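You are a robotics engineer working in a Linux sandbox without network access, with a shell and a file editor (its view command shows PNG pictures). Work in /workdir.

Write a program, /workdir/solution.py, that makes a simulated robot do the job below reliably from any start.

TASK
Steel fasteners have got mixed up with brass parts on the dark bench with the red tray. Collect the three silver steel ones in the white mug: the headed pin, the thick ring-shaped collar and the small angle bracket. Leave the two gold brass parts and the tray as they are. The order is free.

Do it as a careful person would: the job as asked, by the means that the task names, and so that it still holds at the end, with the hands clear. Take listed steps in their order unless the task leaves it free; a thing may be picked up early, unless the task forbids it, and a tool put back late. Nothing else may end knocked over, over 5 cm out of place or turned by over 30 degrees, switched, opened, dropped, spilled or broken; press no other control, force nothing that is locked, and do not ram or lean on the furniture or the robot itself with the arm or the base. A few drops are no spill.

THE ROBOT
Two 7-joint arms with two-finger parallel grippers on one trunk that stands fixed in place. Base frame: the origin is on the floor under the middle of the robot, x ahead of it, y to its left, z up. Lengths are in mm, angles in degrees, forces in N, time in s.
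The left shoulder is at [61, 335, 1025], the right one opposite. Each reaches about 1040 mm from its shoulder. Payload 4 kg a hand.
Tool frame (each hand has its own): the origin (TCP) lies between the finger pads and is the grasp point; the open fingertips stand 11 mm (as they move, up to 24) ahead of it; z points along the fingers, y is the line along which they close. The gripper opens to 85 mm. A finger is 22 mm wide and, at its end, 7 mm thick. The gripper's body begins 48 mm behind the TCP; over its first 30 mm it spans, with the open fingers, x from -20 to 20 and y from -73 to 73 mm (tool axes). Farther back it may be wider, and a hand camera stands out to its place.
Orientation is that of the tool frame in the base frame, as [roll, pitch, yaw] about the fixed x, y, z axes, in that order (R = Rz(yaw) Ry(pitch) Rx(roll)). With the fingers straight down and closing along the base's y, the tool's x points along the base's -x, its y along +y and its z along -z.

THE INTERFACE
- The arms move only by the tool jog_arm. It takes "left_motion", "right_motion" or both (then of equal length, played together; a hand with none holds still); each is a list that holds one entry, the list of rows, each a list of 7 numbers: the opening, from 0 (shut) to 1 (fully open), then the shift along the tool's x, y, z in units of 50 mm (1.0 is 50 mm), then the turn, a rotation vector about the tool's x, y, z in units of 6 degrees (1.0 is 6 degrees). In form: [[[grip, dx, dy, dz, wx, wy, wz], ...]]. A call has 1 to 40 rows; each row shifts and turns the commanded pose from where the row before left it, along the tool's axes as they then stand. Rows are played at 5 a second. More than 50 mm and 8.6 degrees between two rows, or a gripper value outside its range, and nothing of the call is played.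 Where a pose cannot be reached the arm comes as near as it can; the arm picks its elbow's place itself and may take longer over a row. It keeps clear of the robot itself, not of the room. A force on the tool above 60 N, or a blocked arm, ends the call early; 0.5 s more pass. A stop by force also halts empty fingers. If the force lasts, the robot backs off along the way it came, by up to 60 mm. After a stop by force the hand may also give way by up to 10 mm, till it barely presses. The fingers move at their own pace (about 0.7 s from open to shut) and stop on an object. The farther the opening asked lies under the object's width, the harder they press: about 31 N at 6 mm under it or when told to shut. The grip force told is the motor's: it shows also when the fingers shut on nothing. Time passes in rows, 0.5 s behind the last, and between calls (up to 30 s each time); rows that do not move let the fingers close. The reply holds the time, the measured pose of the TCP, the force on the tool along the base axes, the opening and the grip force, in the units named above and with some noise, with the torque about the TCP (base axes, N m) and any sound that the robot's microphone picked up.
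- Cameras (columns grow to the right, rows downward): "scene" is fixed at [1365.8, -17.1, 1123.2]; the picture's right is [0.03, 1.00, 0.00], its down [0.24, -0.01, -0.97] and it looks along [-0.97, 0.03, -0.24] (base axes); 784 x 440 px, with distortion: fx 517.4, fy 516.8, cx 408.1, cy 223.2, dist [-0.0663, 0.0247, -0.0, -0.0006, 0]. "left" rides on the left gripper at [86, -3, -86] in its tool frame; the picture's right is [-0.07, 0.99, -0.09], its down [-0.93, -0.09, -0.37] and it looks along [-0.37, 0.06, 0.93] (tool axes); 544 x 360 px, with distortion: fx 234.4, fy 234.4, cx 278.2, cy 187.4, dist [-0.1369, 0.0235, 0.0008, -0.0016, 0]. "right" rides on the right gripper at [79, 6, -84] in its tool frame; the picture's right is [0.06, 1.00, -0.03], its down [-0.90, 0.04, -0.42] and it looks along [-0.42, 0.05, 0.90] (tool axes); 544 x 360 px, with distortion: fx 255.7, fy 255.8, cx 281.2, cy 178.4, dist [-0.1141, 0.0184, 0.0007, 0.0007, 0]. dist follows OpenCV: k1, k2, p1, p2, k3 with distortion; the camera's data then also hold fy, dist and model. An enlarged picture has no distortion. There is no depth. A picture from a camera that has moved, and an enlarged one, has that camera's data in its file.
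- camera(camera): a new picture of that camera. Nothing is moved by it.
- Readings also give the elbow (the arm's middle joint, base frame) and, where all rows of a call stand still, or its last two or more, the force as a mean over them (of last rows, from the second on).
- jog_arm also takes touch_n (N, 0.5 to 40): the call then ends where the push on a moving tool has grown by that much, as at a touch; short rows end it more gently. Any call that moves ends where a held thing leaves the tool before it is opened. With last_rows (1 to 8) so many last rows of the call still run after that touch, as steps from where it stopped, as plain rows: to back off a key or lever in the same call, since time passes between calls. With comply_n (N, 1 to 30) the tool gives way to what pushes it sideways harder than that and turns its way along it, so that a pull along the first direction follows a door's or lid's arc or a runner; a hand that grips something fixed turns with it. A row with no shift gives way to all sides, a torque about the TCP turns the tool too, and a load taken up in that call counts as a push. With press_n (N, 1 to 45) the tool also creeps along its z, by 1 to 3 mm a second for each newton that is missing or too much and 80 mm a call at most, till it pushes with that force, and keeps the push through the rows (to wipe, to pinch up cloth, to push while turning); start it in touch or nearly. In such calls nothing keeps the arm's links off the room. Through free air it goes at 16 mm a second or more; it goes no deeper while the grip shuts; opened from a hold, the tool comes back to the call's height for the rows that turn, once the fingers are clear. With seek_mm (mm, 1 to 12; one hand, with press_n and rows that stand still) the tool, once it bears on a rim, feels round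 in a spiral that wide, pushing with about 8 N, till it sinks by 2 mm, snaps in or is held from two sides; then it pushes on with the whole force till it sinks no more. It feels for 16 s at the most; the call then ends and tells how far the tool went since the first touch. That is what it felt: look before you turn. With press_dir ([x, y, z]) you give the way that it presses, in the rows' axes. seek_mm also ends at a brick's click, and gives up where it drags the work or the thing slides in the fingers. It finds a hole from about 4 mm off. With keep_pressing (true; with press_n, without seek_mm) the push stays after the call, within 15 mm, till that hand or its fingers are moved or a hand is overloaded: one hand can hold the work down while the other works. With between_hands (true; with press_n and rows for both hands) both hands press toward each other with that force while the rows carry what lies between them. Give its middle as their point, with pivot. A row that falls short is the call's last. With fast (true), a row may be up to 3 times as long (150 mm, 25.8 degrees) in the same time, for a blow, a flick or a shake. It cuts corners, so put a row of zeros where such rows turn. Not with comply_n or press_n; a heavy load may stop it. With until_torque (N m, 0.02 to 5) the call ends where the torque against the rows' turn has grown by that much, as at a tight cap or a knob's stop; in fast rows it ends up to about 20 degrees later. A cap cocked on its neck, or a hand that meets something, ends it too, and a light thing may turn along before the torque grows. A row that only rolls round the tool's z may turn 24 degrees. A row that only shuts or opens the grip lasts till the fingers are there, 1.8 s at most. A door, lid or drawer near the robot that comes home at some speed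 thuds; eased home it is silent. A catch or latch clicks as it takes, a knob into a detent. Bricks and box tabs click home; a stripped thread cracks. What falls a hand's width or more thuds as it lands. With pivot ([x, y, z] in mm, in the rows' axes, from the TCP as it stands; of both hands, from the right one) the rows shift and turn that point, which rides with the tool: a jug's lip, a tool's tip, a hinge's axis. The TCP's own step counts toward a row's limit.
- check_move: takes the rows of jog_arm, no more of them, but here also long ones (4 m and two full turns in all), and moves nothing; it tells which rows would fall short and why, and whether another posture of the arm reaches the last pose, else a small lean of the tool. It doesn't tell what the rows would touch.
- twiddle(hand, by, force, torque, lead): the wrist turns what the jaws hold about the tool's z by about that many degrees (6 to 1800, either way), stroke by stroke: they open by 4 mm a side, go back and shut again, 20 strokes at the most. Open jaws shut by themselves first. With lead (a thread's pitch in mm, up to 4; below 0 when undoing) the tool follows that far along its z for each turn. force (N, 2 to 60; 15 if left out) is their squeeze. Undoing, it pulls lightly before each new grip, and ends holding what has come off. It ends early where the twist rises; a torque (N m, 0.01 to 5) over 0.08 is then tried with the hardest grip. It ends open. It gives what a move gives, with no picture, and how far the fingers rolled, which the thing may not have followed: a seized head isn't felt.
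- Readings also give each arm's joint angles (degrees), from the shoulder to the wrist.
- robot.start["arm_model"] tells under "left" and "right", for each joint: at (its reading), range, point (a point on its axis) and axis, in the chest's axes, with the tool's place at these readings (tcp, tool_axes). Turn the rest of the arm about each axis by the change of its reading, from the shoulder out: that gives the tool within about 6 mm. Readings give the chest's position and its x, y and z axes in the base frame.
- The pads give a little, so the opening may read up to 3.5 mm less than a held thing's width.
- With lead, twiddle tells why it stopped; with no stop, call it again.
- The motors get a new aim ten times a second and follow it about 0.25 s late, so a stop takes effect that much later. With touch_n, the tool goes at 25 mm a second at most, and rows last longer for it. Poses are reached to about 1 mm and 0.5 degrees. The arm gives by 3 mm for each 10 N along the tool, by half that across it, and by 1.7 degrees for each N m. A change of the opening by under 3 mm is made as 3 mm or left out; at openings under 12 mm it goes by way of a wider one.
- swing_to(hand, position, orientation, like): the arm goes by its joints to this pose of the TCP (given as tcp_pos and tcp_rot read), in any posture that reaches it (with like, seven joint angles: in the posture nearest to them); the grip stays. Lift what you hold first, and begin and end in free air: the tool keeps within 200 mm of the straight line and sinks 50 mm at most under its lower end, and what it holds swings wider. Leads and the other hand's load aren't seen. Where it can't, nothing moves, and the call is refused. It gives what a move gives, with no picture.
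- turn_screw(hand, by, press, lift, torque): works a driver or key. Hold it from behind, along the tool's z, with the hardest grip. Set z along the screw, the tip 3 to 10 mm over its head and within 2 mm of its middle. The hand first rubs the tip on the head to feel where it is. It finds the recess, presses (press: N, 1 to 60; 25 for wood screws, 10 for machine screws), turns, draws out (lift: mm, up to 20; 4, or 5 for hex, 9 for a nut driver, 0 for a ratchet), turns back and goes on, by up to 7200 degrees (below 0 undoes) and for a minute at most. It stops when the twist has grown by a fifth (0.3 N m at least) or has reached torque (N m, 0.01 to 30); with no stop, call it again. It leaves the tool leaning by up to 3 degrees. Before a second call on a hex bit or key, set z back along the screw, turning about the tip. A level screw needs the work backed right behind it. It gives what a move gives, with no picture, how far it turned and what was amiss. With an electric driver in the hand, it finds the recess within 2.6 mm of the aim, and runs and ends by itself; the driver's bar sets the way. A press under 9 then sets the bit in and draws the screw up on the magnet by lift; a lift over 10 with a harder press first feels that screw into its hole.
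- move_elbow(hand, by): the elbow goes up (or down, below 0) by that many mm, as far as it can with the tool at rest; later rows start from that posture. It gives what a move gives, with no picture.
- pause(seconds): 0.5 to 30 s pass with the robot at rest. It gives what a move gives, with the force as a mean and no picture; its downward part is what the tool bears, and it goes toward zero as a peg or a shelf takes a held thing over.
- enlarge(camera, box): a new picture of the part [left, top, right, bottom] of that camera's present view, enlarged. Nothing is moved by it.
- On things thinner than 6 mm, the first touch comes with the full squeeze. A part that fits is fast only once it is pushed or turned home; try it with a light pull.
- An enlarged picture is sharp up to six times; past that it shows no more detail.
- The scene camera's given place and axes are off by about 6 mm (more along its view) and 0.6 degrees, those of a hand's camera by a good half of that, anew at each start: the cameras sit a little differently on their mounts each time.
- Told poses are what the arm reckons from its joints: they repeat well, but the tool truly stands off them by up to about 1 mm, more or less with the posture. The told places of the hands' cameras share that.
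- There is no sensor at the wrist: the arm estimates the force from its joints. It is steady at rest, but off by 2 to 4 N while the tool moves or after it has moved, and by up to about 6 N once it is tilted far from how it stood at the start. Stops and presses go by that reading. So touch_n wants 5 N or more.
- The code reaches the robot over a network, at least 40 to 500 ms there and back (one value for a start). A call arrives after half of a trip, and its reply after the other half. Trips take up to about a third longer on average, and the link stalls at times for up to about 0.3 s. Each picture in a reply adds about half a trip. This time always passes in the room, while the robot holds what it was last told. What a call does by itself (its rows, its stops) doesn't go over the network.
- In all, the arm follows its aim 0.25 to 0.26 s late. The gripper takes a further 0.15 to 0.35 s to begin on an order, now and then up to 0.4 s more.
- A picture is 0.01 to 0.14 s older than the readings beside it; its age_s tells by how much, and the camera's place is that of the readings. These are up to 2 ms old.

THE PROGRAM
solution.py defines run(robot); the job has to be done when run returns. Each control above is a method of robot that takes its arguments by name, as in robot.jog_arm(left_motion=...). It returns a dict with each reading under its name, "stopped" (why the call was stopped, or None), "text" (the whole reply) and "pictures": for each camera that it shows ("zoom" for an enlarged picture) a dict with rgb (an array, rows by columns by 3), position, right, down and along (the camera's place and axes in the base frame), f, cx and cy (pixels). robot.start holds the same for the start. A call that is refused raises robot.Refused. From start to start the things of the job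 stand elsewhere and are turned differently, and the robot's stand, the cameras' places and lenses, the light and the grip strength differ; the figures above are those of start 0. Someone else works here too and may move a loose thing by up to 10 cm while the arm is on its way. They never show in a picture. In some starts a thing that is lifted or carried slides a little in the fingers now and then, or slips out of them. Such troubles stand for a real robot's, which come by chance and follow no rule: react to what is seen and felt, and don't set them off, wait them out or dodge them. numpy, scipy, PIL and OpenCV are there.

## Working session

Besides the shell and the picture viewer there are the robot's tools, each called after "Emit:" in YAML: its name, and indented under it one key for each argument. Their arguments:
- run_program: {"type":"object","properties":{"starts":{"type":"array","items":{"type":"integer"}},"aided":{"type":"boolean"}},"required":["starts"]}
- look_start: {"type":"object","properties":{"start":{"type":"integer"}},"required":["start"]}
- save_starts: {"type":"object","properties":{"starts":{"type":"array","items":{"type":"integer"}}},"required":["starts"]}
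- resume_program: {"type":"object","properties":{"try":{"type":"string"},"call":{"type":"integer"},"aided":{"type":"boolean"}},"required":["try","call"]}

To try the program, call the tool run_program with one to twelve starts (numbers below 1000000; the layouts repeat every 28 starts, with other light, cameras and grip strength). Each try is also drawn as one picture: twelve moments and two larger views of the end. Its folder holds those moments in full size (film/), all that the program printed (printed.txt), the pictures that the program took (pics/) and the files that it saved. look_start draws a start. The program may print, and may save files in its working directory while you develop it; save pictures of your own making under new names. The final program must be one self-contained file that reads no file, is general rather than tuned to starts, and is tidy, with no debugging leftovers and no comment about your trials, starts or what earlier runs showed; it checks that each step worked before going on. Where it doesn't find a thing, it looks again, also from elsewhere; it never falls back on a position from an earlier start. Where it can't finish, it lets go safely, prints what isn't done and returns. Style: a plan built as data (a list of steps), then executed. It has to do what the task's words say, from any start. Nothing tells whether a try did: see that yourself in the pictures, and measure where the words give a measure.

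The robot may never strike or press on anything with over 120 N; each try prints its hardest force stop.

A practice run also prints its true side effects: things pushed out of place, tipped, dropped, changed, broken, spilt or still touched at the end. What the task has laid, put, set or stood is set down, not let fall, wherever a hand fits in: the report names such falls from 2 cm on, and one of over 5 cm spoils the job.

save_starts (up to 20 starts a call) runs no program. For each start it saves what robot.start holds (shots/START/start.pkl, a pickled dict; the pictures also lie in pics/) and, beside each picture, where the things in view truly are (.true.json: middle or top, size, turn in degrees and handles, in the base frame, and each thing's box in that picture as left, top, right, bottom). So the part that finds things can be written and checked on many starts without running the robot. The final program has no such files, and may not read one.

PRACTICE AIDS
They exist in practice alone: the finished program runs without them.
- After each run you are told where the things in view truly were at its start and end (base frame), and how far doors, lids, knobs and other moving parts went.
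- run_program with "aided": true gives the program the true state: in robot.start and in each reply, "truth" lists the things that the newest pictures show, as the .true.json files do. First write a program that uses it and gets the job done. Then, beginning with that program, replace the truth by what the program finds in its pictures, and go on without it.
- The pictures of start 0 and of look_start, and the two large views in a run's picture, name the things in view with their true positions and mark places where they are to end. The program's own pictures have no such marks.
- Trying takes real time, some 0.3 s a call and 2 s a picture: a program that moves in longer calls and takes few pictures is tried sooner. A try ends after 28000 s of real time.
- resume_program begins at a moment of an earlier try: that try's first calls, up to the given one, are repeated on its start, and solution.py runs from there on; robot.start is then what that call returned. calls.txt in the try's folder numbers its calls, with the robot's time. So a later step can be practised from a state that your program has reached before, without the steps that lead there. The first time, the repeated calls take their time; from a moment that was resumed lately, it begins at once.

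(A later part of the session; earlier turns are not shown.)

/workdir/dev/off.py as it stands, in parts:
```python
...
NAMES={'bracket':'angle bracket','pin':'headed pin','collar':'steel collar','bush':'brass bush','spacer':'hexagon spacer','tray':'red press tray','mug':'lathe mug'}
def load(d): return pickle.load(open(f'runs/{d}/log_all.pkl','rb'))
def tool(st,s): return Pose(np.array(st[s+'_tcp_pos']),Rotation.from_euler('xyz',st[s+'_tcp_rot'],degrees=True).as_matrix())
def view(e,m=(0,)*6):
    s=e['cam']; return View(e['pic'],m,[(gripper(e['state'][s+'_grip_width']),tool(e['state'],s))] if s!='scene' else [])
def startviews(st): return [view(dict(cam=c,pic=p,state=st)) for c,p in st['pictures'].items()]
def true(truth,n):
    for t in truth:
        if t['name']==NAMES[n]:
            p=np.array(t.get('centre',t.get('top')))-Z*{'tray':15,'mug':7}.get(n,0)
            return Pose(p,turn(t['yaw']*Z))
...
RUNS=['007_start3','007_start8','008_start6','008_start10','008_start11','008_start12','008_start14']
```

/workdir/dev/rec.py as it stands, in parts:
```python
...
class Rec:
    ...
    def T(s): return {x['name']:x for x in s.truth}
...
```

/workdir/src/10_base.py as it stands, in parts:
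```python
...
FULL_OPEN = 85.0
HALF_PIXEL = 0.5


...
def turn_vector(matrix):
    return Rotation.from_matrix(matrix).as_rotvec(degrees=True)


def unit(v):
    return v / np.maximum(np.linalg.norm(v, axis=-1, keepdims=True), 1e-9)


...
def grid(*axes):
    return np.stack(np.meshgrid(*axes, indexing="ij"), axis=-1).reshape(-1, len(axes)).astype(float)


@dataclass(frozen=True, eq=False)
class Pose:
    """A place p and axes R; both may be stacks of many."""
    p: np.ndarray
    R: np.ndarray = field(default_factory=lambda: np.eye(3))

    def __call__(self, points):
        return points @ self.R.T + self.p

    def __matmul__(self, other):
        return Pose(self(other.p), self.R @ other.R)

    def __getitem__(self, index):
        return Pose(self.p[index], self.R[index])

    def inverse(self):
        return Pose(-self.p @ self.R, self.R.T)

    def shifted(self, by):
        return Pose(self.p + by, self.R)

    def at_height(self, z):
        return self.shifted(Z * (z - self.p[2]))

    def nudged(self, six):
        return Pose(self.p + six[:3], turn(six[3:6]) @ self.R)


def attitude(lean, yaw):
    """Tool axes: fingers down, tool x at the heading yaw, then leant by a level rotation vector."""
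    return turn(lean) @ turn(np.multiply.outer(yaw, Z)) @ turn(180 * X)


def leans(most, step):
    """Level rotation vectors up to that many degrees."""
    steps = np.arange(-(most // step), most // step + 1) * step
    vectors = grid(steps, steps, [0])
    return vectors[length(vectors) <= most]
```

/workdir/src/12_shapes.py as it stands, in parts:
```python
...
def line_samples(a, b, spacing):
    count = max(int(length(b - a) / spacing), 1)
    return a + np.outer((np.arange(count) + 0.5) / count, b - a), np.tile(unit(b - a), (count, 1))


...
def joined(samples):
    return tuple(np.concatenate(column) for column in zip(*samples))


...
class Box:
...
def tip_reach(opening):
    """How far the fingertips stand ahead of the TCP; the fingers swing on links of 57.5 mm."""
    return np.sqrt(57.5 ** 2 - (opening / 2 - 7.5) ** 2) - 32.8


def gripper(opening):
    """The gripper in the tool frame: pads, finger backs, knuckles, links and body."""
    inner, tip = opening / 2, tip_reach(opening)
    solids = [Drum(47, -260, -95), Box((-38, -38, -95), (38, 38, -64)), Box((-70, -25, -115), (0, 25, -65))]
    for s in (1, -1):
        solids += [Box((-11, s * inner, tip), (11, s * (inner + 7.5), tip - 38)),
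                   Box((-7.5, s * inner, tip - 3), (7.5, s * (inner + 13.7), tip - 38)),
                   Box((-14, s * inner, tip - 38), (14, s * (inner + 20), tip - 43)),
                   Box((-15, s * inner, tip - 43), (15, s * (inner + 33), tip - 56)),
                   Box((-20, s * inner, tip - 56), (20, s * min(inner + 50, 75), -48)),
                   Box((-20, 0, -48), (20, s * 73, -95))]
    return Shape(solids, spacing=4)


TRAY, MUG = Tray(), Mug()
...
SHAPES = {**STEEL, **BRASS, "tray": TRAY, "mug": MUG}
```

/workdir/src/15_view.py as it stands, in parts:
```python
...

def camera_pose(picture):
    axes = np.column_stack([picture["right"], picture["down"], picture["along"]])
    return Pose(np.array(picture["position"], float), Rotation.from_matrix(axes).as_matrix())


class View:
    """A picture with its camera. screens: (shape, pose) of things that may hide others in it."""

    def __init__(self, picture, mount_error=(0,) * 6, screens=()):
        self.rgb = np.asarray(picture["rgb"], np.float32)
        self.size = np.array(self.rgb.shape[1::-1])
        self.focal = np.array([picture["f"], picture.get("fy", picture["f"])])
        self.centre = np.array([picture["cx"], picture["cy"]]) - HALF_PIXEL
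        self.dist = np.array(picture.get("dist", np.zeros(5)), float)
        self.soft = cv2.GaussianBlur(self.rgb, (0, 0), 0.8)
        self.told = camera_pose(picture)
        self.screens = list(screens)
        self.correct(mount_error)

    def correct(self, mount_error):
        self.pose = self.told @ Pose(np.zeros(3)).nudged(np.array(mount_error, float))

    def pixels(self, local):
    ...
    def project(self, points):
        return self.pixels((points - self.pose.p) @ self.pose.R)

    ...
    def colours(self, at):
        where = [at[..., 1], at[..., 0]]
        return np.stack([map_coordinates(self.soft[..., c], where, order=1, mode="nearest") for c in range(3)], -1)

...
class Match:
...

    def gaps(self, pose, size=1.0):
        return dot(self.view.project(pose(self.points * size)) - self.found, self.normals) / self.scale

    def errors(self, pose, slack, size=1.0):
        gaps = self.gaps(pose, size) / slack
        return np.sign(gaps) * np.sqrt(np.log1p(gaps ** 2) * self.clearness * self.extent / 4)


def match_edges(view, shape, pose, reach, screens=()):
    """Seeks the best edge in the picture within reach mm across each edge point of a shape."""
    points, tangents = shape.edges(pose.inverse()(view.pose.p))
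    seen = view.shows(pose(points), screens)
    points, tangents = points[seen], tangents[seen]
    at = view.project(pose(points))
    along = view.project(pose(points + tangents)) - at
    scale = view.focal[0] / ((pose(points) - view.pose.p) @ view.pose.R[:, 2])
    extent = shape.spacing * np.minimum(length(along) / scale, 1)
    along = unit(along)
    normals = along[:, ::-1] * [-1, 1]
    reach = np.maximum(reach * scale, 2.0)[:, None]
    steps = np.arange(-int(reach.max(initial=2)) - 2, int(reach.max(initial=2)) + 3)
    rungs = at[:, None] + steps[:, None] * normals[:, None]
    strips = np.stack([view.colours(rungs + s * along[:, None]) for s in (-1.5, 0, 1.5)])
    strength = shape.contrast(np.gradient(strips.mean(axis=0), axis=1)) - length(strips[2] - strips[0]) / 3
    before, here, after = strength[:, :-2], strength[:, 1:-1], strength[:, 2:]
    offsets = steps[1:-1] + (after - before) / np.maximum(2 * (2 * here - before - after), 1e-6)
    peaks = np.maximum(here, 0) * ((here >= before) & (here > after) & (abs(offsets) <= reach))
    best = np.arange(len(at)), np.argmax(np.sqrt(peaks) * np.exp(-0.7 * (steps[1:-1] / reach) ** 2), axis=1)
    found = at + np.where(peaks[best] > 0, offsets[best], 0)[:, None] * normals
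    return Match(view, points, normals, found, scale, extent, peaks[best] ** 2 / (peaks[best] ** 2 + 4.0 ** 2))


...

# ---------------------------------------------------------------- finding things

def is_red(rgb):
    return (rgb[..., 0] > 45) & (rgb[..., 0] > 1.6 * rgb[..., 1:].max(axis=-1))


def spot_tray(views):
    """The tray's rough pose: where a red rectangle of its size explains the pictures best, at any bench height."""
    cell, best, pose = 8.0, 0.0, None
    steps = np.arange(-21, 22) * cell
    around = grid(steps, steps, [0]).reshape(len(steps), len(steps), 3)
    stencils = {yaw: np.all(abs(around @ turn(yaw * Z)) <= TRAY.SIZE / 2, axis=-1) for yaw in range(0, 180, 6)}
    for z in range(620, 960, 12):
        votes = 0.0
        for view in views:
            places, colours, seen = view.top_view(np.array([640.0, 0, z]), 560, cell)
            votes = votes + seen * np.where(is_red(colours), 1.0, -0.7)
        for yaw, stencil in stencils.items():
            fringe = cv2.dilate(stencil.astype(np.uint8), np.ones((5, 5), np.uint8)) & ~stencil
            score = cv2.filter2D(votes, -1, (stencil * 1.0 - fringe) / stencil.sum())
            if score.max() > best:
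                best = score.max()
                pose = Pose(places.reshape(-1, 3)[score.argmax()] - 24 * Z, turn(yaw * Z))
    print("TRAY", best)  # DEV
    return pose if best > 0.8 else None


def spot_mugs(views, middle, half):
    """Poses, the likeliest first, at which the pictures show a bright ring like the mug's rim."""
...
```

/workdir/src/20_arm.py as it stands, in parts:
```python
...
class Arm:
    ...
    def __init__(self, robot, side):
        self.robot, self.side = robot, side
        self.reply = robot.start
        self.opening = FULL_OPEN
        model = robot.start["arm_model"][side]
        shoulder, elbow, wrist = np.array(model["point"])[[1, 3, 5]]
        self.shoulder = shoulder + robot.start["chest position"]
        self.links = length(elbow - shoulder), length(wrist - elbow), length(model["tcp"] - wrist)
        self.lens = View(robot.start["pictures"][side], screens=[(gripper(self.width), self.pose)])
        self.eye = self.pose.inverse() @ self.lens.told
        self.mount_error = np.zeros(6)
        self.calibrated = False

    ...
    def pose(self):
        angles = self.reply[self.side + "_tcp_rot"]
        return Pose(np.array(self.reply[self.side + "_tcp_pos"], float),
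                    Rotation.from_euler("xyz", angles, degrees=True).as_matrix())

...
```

View /workdir/dev/m.png

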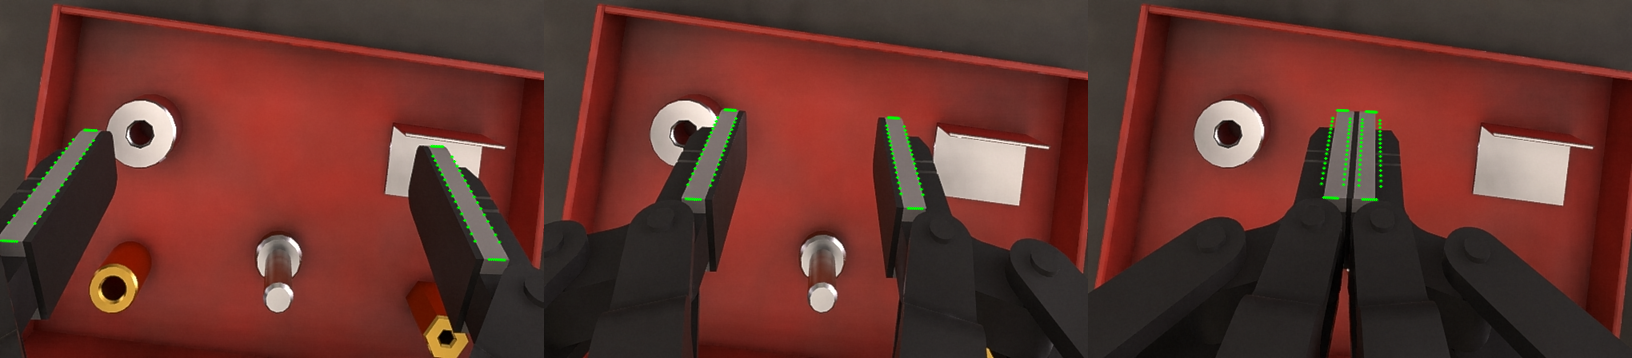

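```bash
cd /workdir && python3 - <<'EOF'
import re
s=open('src/12_shapes.py').read()
s=s.replace("(opening / 2 - 7.5) ** 2) - 32.8","(opening / 2 - 5.8) ** 2) - 32.7")
s=s.replace('''def gripper(opening):''','''class PadSides(Shape):
    """The pale sides of the two finger pads that face the hand camera, in the tool frame."""

    def __init__(self, opening):
        inner, tip = opening / 2, tip_reach(opening)
        super().__init__([Box((10.5, s * (inner + 1.8), tip - 37.7), (10.5, s * (inner + 6.9), tip - 3.4))
                          for s in (1, -1)], spacing=1)
        loops = [side.corners[[1, 3, 2, 0, 1]] for side in self.solids]
        self.outline = joined(line_samples(a, b, self.spacing) for loop in loops for a, b in zip(loop, loop[1:]))

    def edges(self, eye):
        return self.outline

    def contrast(self, step):
        return step[..., 1]


def gripper(opening):''')
open('src/12_shapes.py','w').write(s)
s=open('src/10_base.py').read()
s=s.replace("HALF_PIXEL = 0.5\n","")
s=s.replace("    p: np.ndarray\n","    p: np.ndarray = field(default_factory=lambda: np.zeros(3))\n")
open('src/10_base.py','w').write(s)
s=open('src/15_view.py').read()
s=s.replace("- HALF_PIXEL","- 0.5").replace("mount_error=(0,) * 6","mount_error=Pose()")
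s=s.replace('''        self.told = camera_pose(picture)
        self.screens = list(screens)
        self.correct(mount_error)

    def correct(self, mount_error):
        self.pose = self.told @ Pose(np.zeros(3)).nudged(np.array(mount_error, float))
''','''        axes = Rotation.from_matrix(np.column_stack([picture["right"], picture["down"], picture["along"]]))
        self.pose = Pose(np.array(picture["position"], float), axes.as_matrix()) @ mount_error
        self.screens = list(screens)
''')
i=s.index('def camera_pose'); j=s.index('class View'); s=s[:i]+s[j:]
i=s.index('@dataclass\nclass Fit'); j=s.index('# ---------------------------------------------------------------- finding')
s=s[:i]+'''@dataclass
class Fit:
    """A fitted pose and size, with the mm of its edges that each picture should show and does show."""
    pose: Pose
    size: float
    due: np.ndarray
    shown: np.ndarray

    @property
    def share(self):
        return self.shown / np.maximum(self.due, 40)

    @property
    def score(self):
        return float(np.mean(self.shown - 0.3 * self.due))


def fit(views, shape, prior, level=4.0, height=0.3, tilt=0.05, yaw=5.0, size=0.002, reaches=(3, 2, 1.2), screens=()):
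    """Fits a shape's edges to pictures. The figures say how far the prior may well be off (mm, degrees, share)."""
    give, change = np.array([level, level, height, tilt, tilt, yaw, size]), np.zeros(7)

    def state(change):
        return prior.nudged(change * give), 1 + change[6] * size

    def matches_within(reach):
        return [match_edges(view, shape, *state(change), reach, screens) for view in views]

    def errors(change, matches, slack):
        return np.concatenate([change] + [match.errors(*state(change), slack) for match in matches])

    for reach in reaches:
        change = least_squares(errors, change, args=(matches_within(reach), reach / 3),
                               method="lm", max_nfev=60, xtol=1e-3, ftol=1e-3).x
    matches = matches_within(1.2)
    shown = [np.sum(m.extent * m.clearness * np.exp(-(m.gaps(*state(change)) / 1.2) ** 2)) for m in matches]
    return Fit(*state(change), np.array([m.extent.sum() for m in matches]), np.array(shown))


def fit_pads(view, opening, tool):
    """The pose at which the tool seems to stand in a picture of its own fingers."""
    pads = PadSides(opening)
    points, tangents = (column[::3] for column in pads.outline)
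    inward = np.cross(tangents, X)
    shifts = grid(np.arange(-15, 15.1), np.arange(-15, 15.1), np.arange(-15, 15.1, 2)) @ view.pose.R.T
    inside, outside = (view.colours(view.project(tool(points + s * 1.1 * inward) + shifts[:, None])) for s in (1, -1))
    likeness = np.tanh(pads.contrast(inside - outside) / 25).sum(axis=1)
    return fit([view], pads, tool.shifted(shifts[likeness.argmax()]), height=4, tilt=0.2, yaw=0.2, reaches=(1.5, 1, 0.7))


'''+s[j:]
s=s.replace("def gaps(self, pose, size=1.0)","def gaps(self, pose, size)").replace("def errors(self, pose, slack, size=1.0)","def errors(self, pose, size, slack)")
s=s.replace("def match_edges(view, shape, pose, reach, screens=())","def match_edges(view, shape, pose, size, reach, screens)")
s=s.replace('''    at = view.project(pose(points))
    along = view.project(pose(points + tangents)) - at''','''    at = view.project(pose(points * size))
    along = view.project(pose(points * size + tangents)) - at''')
s=s.replace("votes = votes + seen * np.where(is_red(colours), 1.0, -0.7)","votes = votes + seen * unit(view.pose.p - places)[..., 2] ** 2 * np.where(is_red(colours), 1.0, -0.7)").replace("best > 0.8","best > 0.4").replace("rgb[..., 0] > 1.6 *","rgb[..., 0] > 1.55 *")
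open('src/15_view.py','w').write(s)
s=open('src/20_arm.py').read()
s=s.replace("self.lens.told","self.lens.pose").replace("self.mount_error = np.zeros(6)","self.mount_error = Pose()")
open('src/20_arm.py','w').write(s)
s=open('dev/off.py').read()
s=s.replace("m=(0,)*6","m=Pose()")
s+='''
def mount_of(E):
    out=[]
    for e in E:
        v=view(e); v.screens=[]; s=e['cam']; T=tool(e['state'],s); f=fit_pads(v,e['state'][s+'_grip_width'],T)
        m=v.pose.inverse()@T@f.pose.inverse()@v.pose; out.append(np.r_[m.p,turn_vector(m.R),f.share])
    out=np.array(out); return Pose().nudged(np.median(out,0)),out
'''
open('dev/off.py','w').write(s)
EOF
cat > dev/t2.py <<'EOF'
from off import *
M={}
for d in ['010_start5','010_start2','010_start10']:
    print(mount_of([e for e in load(d) if e['tag']=='fing' and e['zoom']][:2])[1])
for d in RUNS:
    L=load(d); E=[e for e in L if e['tag']=='cal']; tr=sum([e['truth'] for e in E],[])
    t0=time.time(); m,o=mount_of(E); M[d]=(m.p,m.R)
    V=[view(e) for e in L if e['tag']=='over']; t=true(tr,'tray'); p=spot_tray(V+startviews(L[0]['start'])[:1]); ms=list(spot_mugs(V,p.p,540))
    f=fit([view(e,m) for e in E[:2]],TRAY,p,level=20,height=20,size=.003,reaches=(25,12,6,4))
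    print(d,'mount',m.p,o[:,:3].std(0),'sh %.2f'%o[:,6].min(),'spot',p.p-t.p,'tray',f.pose.p-t.p,f.share,'mug',ms[0].p-true(tr,'mug').p)
    for n in ['mug','bracket','pin','collar']:
        E=[e for e in L if e['tag'] in(n,NAMES[n]) and e['zoom']]
        if not E: continue
        t=true(E[0]['truth'],n); V=[view(e,m) for e in E]
        f=fit(V,SHAPES[n],t,height=5,size=.02); 
        print('    ',n,f.pose.p-t.p+(Z*93*(f.size-1) if n=='mug' else 0),'%.3f'%f.size,f.share)
pickle.dump(M,open('dev/mounts.pkl','wb'))
EOF
Q=1 python3 dev/t2.py
```

```text
[[ 0.02 -1.71 -2.52 -0.05  0.09  0.1   0.96]
 [ 0.12 -1.65 -2.56 -0.03  0.07  0.06  0.95]]
[[ 2.64 -1.98 -4.44 -0.04 -0.02  0.01  0.89]
 [ 2.88 -1.79 -4.36 -0.04 -0.04  0.04  0.91]]
[[-1.89 -3.56  4.39  0.01 -0.08 -0.18  0.97]
 [-2.03 -3.74  4.36 -0.02 -0.07 -0.15  0.96]]
007_start3 mount [-4.1  -6.13 -7.25] [0.11 0.14 0.1 ] sh 0.78 spot [-16.  -2.  -3.] tray [-0.33  0.32 -0.35] [0.91 0.86] mug [-10.  -3.  -3.]
     mug [-0.4  -0.05  0.7 ] 1.028 [0.97 0.98]
     bracket [-0.01 -0.07 -0.21] 0.990 [0.72 0.73]
     pin [ 0.78  0.46 -2.35] 0.994 [0.76 0.74]
007_start8 mount [-1.2   0.5  -2.35] [0.17 0.41 1.03] sh 0.59 spot [ 2. -8.  6.] tray [ 0.3   0.08 -0.08] [0.94 0.9 ] mug [ 1. -5.  6.]
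     mug [0.36 0.18 1.33] 1.023 [0.97 0.97]
     bracket [ 0.74  0.74 -1.81] 0.994 [0.9  0.92]
     pin [ 0.45  0.55 -1.14] 0.920 [0.81 0.82]
     collar [ 0.02  0.43 -1.71] 0.958 [0.76 0.77]
008_start6 mount [ 0.14 -2.45 -4.28] [0.11 0.2  0.2 ] sh 0.71 spot [  0.  -5. -15.] tray [ 0.45 -0.45 -0.36] [0.89 0.78] mug [ -3.   1. -15.]
     mug [-0.24  0.57  1.04] 1.027 [0.98 0.98]
     pin [ 0.36  0.08 -0.79] 0.919 [0.82 0.81]
008_start10 mount [-2.14 -3.57  5.02] [0.22 0.14 0.15] sh 0.80 spot [-2.  8. -2.] tray [-1.31 -1.    1.25] [0.76 0.61] mug [-3. -3. -2.]
     mug [-1.34  0.96  1.73] 1.024 [0.98 0.98]
     bracket [-0.32  0.28  0.46] 0.982 [0.88 0.74]
     pin [-0.14  0.29 -1.78] 0.934 [0.81 0.79]
     collar [-1.54 -0.49 -0.07] 0.962 [0.75 0.72]
008_start11 mount [-0.37  1.25 -5.79] [0.22 0.15 0.09] sh 0.71 spot [ 4. -5.  7.] tray [ 0.88 -1.59  1.18] [0.88 0.8 ] mug [ 23. -12.   7.]
     mug [-0.34 -0.96  1.3 ] 1.026 [0.96 0.98]
     pin [-0.83 -1.05 -1.39] 0.928 [0.81 0.78]
008_start12 mount [-0.33  2.03  4.39] [0.14 0.12 0.1 ] sh 0.75 spot [-1. -4.  5.] tray [ 1.05 -0.59  2.73] [0.89 0.88] mug [ 0. -1.  5.]
     mug [-0.22 -0.99  1.45] 1.029 [0.95 0.97]
     bracket [ 1.28 -0.44  0.48] 0.989 [0.91 0.92]
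     pin [ 1.3  -1.   -0.29] 0.930 [0.81 0.78]
     collar [ 1.07 -1.18  0.66] 0.954 [0.81 0.8 ]
008_start14 mount [-0.48 -0.84  1.62] [0.18 0.17 0.18] sh 0.76 spot [-2. -1.  5.] tray [-1.49 -1.11  2.61] [0.82 0.52] mug [-4. -8.  5.]
     mug [ 0.67 -0.9   0.57] 1.025 [0.91 0.95]
     bracket [-0.86 -1.1   1.2 ] 0.977 [0.56 0.93]
     pin [ 0.26 -1.01 -3.28] 0.949 [0.76 0.8 ]
     collar [ 2.22 -1.09 -1.1 ] 0.989 [0.76 0.75]
```

```bash
cd /workdir && ls -la . src dev runs && cat src/10_base.py src/12_shapes.py
```

```text
.:
total 68
drwxr-xr-x  8 agent agent  4096 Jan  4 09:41 .
drwxr-xr-x 22 root  root   4096 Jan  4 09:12 ..
drwxr-xr-x  2 agent agent  4096 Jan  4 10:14 dev
drwxr-xr-x  2 agent agent  4096 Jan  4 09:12 pics
drwxr-xr-x 19 agent agent  4096 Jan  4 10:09 runs
drwxr-xr-x 18 agent agent  4096 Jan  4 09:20 shots
-rw-r--r--  1 agent agent 33071 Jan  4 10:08 solution.py
drwxr-xr-x  2 agent agent  4096 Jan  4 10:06 src
drwxr-xr-x  3 agent agent  4096 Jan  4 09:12 start0

dev:
total 9084
drwxr-xr-x 2 agent agent    4096 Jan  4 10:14 .
drwxr-xr-x 8 agent agent    4096 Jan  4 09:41 ..
-rw-r--r-- 1 agent agent   29663 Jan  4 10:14 _all.py
-rw-r--r-- 1 agent agent    4109 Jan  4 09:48 collect.py
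-rw-r--r-- 1 agent agent    2323 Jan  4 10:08 collect2.py
-rw-r--r-- 1 agent agent    2846 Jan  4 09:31 lib0.py
-rw-r--r-- 1 agent agent  661276 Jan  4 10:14 m.png
-rw-r--r-- 1 agent agent 4361197 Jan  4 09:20 m0.png
-rw-r--r-- 1 agent agent 4163952 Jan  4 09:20 m1.png
-rw-r--r-- 1 agent agent     538 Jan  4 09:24 mont.py
-rw-r--r-- 1 agent agent    1337 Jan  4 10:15 mounts.pkl
-rw-r--r-- 1 agent agent     396 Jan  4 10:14 mounts2.pkl
-rw-r--r-- 1 agent agent    1969 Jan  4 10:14 off.py
-rw-r--r-- 1 agent agent    1217 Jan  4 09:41 rec.py
-rw-r--r-- 1 agent agent     602 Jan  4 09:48 showlog.py
-rw-r--r-- 1 agent agent    1413 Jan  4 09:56 sliptest.py
-rw-r--r-- 1 agent agent     475 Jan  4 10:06 t1.py
-rw-r--r-- 1 agent agent    1072 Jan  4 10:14 t2.py
-rw-r--r-- 1 agent agent     330 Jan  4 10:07 t3.py
-rw-r--r-- 1 agent agent    1100 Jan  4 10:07 t4.py
-rw-r--r-- 1 agent agent    2193 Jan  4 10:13 t5.py
-rw-r--r-- 1 agent agent    1608 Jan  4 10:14 t6.py

runs:
total 76
drwxr-xr-x 19 agent agent 4096 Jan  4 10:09 .
drwxr-xr-x  8 agent agent 4096 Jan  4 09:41 ..
drwxr-xr-x  4 agent agent 4096 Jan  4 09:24 002_start1
drwxr-xr-x  4 agent agent 4096 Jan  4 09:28 003_start2
drwxr-xr-x  4 agent agent 4096 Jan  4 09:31 004_start5
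drwxr-xr-x  4 agent agent 4096 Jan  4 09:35 005_start5
drwxr-xr-x  4 agent agent 4096 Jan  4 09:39 006_start5
drwxr-xr-x  4 agent agent 4096 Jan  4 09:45 007_start3
drwxr-xr-x  4 agent agent 4096 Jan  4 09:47 007_start8
drwxr-xr-x  4 agent agent 4096 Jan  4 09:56 008_start10
drwxr-xr-x  4 agent agent 4096 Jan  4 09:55 008_start11
drwxr-xr-x  4 agent agent 4096 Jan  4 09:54 008_start12
drwxr-xr-x  4 agent agent 4096 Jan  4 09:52 008_start14
drwxr-xr-x  4 agent agent 4096 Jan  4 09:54 008_start6
drwxr-xr-x  4 agent agent 4096 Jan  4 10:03 009_start12
drwxr-xr-x  4 agent agent 4096 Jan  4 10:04 009_start8
drwxr-xr-x  4 agent agent 4096 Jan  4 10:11 010_start10
drwxr-xr-x  4 agent agent 4096 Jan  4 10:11 010_start2
drwxr-xr-x  4 agent agent 4096 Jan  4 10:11 010_start5

src:
total 44
drwxr-xr-x 2 agent agent  4096 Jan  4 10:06 .
drwxr-xr-x 8 agent agent  4096 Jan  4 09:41 ..
-rw-r--r-- 1 agent agent  2569 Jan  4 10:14 10_base.py
-rw-r--r-- 1 agent agent  8291 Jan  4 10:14 12_shapes.py
-rw-r--r-- 1 agent agent 11881 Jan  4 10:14 15_view.py
-rw-r--r-- 1 agent agent  7215 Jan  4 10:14 20_arm.py
from dataclasses import dataclass, field, replace
from itertools import product

import cv2
import numpy as np
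from scipy.ndimage import map_coordinates
from scipy.optimize import least_squares
from scipy.spatial.transform import Rotation

X, Y, Z = np.eye(3)
FULL_OPEN = 85.0


class Trouble(Exception):
    """A step did not work."""


# ---------------------------------------------------------------- geometry

def turn(vector):
    """Rotation matrix (or matrices) of a rotation vector in degrees."""
    return Rotation.from_rotvec(vector, degrees=True).as_matrix()


def turn_vector(matrix):
    return Rotation.from_matrix(matrix).as_rotvec(degrees=True)


def unit(v):
    return v / np.maximum(np.linalg.norm(v, axis=-1, keepdims=True), 1e-9)


def length(v):
    return np.linalg.norm(v, axis=-1)


def dot(a, b):
    return np.sum(a * b, axis=-1)


def angle(a, b):
    return np.degrees(np.arccos(np.clip(dot(unit(a), unit(b)), -1, 1)))


def swing(a, b):
    """Rotation vector of the shortest turn from direction a to direction b."""
    return unit(np.cross(a, b)) * np.asarray(angle(a, b))[..., None]


def heading(degrees):
    a = np.radians(degrees)
    return np.stack([np.cos(a), np.sin(a), 0 * a], axis=-1)


def grid(*axes):
    return np.stack(np.meshgrid(*axes, indexing="ij"), axis=-1).reshape(-1, len(axes)).astype(float)


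@dataclass(frozen=True, eq=False)
class Pose:
    """A place p and axes R; both may be stacks of many."""
    p: np.ndarray = field(default_factory=lambda: np.zeros(3))
    R: np.ndarray = field(default_factory=lambda: np.eye(3))

    def __call__(self, points):
        return points @ self.R.T + self.p

    def __matmul__(self, other):
        return Pose(self(other.p), self.R @ other.R)

    def __getitem__(self, index):
        return Pose(self.p[index], self.R[index])

    def inverse(self):
        return Pose(-self.p @ self.R, self.R.T)

    def shifted(self, by):
        return Pose(self.p + by, self.R)

    def at_height(self, z):
        return self.shifted(Z * (z - self.p[2]))

    def nudged(self, six):
        return Pose(self.p + six[:3], turn(six[3:6]) @ self.R)


def attitude(lean, yaw):
    """Tool axes: fingers down, tool x at the heading yaw, then leant by a level rotation vector."""
    return turn(lean) @ turn(np.multiply.outer(yaw, Z)) @ turn(180 * X)


def leans(most, step):
    """Level rotation vectors up to that many degrees."""
    steps = np.arange(-(most // step), most // step + 1) * step
    vectors = grid(steps, steps, [0])
    return vectors[length(vectors) <= most]


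# ---------------------------------------------------------------- shapes

def line_samples(a, b, spacing):
    count = max(int(length(b - a) / spacing), 1)
    return a + np.outer((np.arange(count) + 0.5) / count, b - a), np.tile(unit(b - a), (count, 1))


def circle_samples(radius, z, spacing):
    round_about = np.linspace(0, 360, max(int(2 * np.pi * radius / spacing), 6), endpoint=False)
    return radius * heading(round_about) + z * Z, heading(round_about + 90)


def joined(samples):
    return tuple(np.concatenate(column) for column in zip(*samples))


def slab(starts, rays, low, high):
    """The stretch of each ray that lies between two planes."""
    rays = np.where(abs(rays) < 1e-9, 1e-9, rays)
    a, b = (low + 0.1 - starts) / rays, (high - 0.1 - starts) / rays
    return np.minimum(a, b), np.maximum(a, b)


class Box:
    def __init__(self, a, b):
        self.low, self.high = np.minimum(a, b).astype(float), np.maximum(a, b).astype(float)
        self.corners = grid(*zip(self.low, self.high))

    def creases(self, spacing):
        return [line_samples(a, b, spacing) for a, b in product(self.corners, repeat=2)
                if np.count_nonzero(b - a) == 1 and (b - a).sum() > spacing]

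    def contours(self, eye, spacing):
        return []

    def crossing(self, starts, rays):
        enter, leave = slab(starts, rays, self.low, self.high)
        return enter.max(axis=-1), leave.min(axis=-1)


class Drum:
    """An upright cylinder, perhaps with a bore."""

    def __init__(self, radius, low, high, bore=0.0):
        self.radius, self.low, self.high, self.bore = radius, low, high, bore
        self.corners = joined(circle_samples(radius, z, radius / 4) for z in (low, high))[0]

    def creases(self, spacing):
        return [circle_samples(r, z, spacing) for r in (self.radius, self.bore) for z in (self.low, self.high) if r]

    def contours(self, eye, spacing):
        if length(eye[:2]) < 1.5 * self.radius:
            return []
        aside = np.array([1, -1]) * np.arccos(self.radius / length(eye[:2]))
        feet = self.radius * heading(np.degrees(np.arctan2(eye[1], eye[0]) + aside))
        return [line_samples(foot + self.low * Z, foot + self.high * Z, spacing) for foot in feet]

    def crossing(self, starts, rays):
        enter, leave = slab(starts[..., 2], rays[..., 2], self.low, self.high)
        starts, rays = starts[..., :2], rays[..., :2]
        speed = dot(rays, rays) + 1e-12
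        middle = -dot(starts, rays) / speed
        half = np.sqrt(np.maximum(middle ** 2 - (dot(starts, starts) - (self.radius - 0.1) ** 2) / speed, 0))
        return np.maximum(enter, middle - half), np.minimum(leave, middle + half)


class Shape:
    """A thing made of boxes and drums. downs: its directions that can point down when it lies at rest."""

    def __init__(self, solids, downs=(-Z,), spacing=1.5):
        self.solids, self.spacing = solids, spacing
        self.downs = unit(np.array(downs, float))
        self.creases = joined(edge for solid in solids for edge in solid.creases(spacing))
        self.corners = np.concatenate([solid.corners for solid in solids])
        self.round = all(isinstance(solid, Drum) for solid in solids)

    def hit(self, starts, rays, near=0.0, far=np.inf):
        hits = False
        for solid in self.solids:
            enter, leave = solid.crossing(starts, rays)
            hits = hits | (np.minimum(leave, far) > np.maximum(enter, near))
        return hits

    def edges(self, eye):
        """Points and directions of the edges that show from a place, all in the shape's frame."""
        contours = [edge for solid in self.solids for edge in solid.contours(eye, self.spacing)]
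        points, tangents = joined([self.creases] + contours)
        seen = ~self.hit(points, unit(eye - points))
        return points[seen], tangents[seen]

    def contrast(self, step):
        """How much a step in colour across an edge looks like an edge of this thing."""
        return length(step)

    def rests(self):
        """Poses at rest on a level plane through the origin, one list for each face."""
        for down in self.downs:
            base = turn(swing(down, -Z))
            yaws = [0] if self.round and abs(down[2]) > 0.99 else range(0, 360, 9)
            yield [Pose(Z * (self.corners @ down).max(), turn(yaw * Z) @ base) for yaw in yaws]


class Tray(Shape):
    """The tray is known by its red outline; the edges run so that their normals point into it."""
    SIZE, WALL = np.array([260.0, 180.0, 30.0]), 4.0

    def __init__(self):
        x, y, z = self.SIZE * [0.5, 0.5, 1]
        self.block = Shape([Box((-x, -y, 0), (x, y, z))], spacing=6)
        walls = [Box((s * x, -y, 0), (s * (x - self.WALL), y, z)) for s in (1, -1)]
        walls += [Box((-x, s * y, 0), (x, s * (y - self.WALL), z)) for s in (1, -1)]
        super().__init__(walls + [Box((-x, -y, 0), (x, y, self.WALL))], spacing=6)

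    def edges(self, eye):
        points, tangents = self.block.creases
        rays = unit(points - eye)
        across = np.cross(rays, tangents)
        ahead, behind = (self.block.hit(points + s * across, rays, near=-np.inf) for s in (1, -1))
        return points[ahead != behind], (tangents * np.where(ahead, 1, -1)[:, None])[ahead != behind]

    def contrast(self, step):
        return step[..., 0] - step[..., 1]


class Mug(Shape):
    """The mug is known by its bright rounded lip; the edges' normals point into the lip."""
    RADIUS, HEIGHT, WALL, FLOOR = 39.0, 95.0, 4.0, 7.0

    def __init__(self):
        super().__init__([Drum(self.RADIUS, 0, self.HEIGHT)], spacing=2)

    def edges(self, eye):
        lip = self.WALL / 2
        points, tangents = circle_samples(self.RADIUS - lip, self.HEIGHT - lip, self.spacing)
        rays = unit(points - eye)
        outward = dot(rays, np.cross(tangents, Z))
        tangents = -tangents * np.sign(outward)[:, None]
        points = points - lip * unit(np.cross(rays, tangents))
        return points[abs(outward) > 0.03], tangents[abs(outward) > 0.03]

    def contrast(self, step):
        return step.sum(axis=-1) / np.sqrt(3)


def tip_reach(opening):
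    """How far the fingertips stand ahead of the TCP; the fingers swing on links of 57.5 mm."""
    return np.sqrt(57.5 ** 2 - (opening / 2 - 5.8) ** 2) - 32.7


class PadSides(Shape):
    """The pale sides of the two finger pads that face the hand camera, in the tool frame."""

    def __init__(self, opening):
        inner, tip = opening / 2, tip_reach(opening)
        super().__init__([Box((10.5, s * (inner + 1.8), tip - 37.7), (10.5, s * (inner + 6.9), tip - 3.4))
                          for s in (1, -1)], spacing=1)
        loops = [side.corners[[1, 3, 2, 0, 1]] for side in self.solids]
        self.outline = joined(line_samples(a, b, self.spacing) for loop in loops for a, b in zip(loop, loop[1:]))

    def edges(self, eye):
        return self.outline

    def contrast(self, step):
        return step[..., 1]


def gripper(opening):
    """The gripper in the tool frame: pads, finger backs, knuckles, links and body."""
    inner, tip = opening / 2, tip_reach(opening)
    solids = [Drum(47, -260, -95), Box((-38, -38, -95), (38, 38, -64)), Box((-70, -25, -115), (0, 25, -65))]
    for s in (1, -1):
        solids += [Box((-11, s * inner, tip), (11, s * (inner + 7.5), tip - 38)),
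                   Box((-7.5, s * inner, tip - 3), (7.5, s * (inner + 13.7), tip - 38)),
                   Box((-14, s * inner, tip - 38), (14, s * (inner + 20), tip - 43)),
                   Box((-15, s * inner, tip - 43), (15, s * (inner + 33), tip - 56)),
                   Box((-20, s * inner, tip - 56), (20, s * min(inner + 50, 75), -48)),
                   Box((-20, 0, -48), (20, s * 73, -95))]
    return Shape(solids, spacing=4)


TRAY, MUG = Tray(), Mug()
STEEL = {
    "bracket": Shape([Box((-26, -20, -12), (26, 20, -10)), Box((-26, 18, -12), (26, 20, 12))],
                     downs=[-Z, Y, X, -X, (0, -22, 38)]),
    "pin": Shape([Drum(12.5, -20, -14), Drum(7, -14, 20)], downs=[-Z, (34, 0, 6)]),
    "collar": Shape([Drum(18, -9, 9, bore=7)], downs=[-Z, X]),
}
BRASS = {"bush": Shape([Drum(12, -12, 12, bore=6)]), "spacer": Shape([Drum(10.7, -15, 15, bore=5)])}
SHAPES = {**STEEL, **BRASS, "tray": TRAY, "mug": MUG}
```

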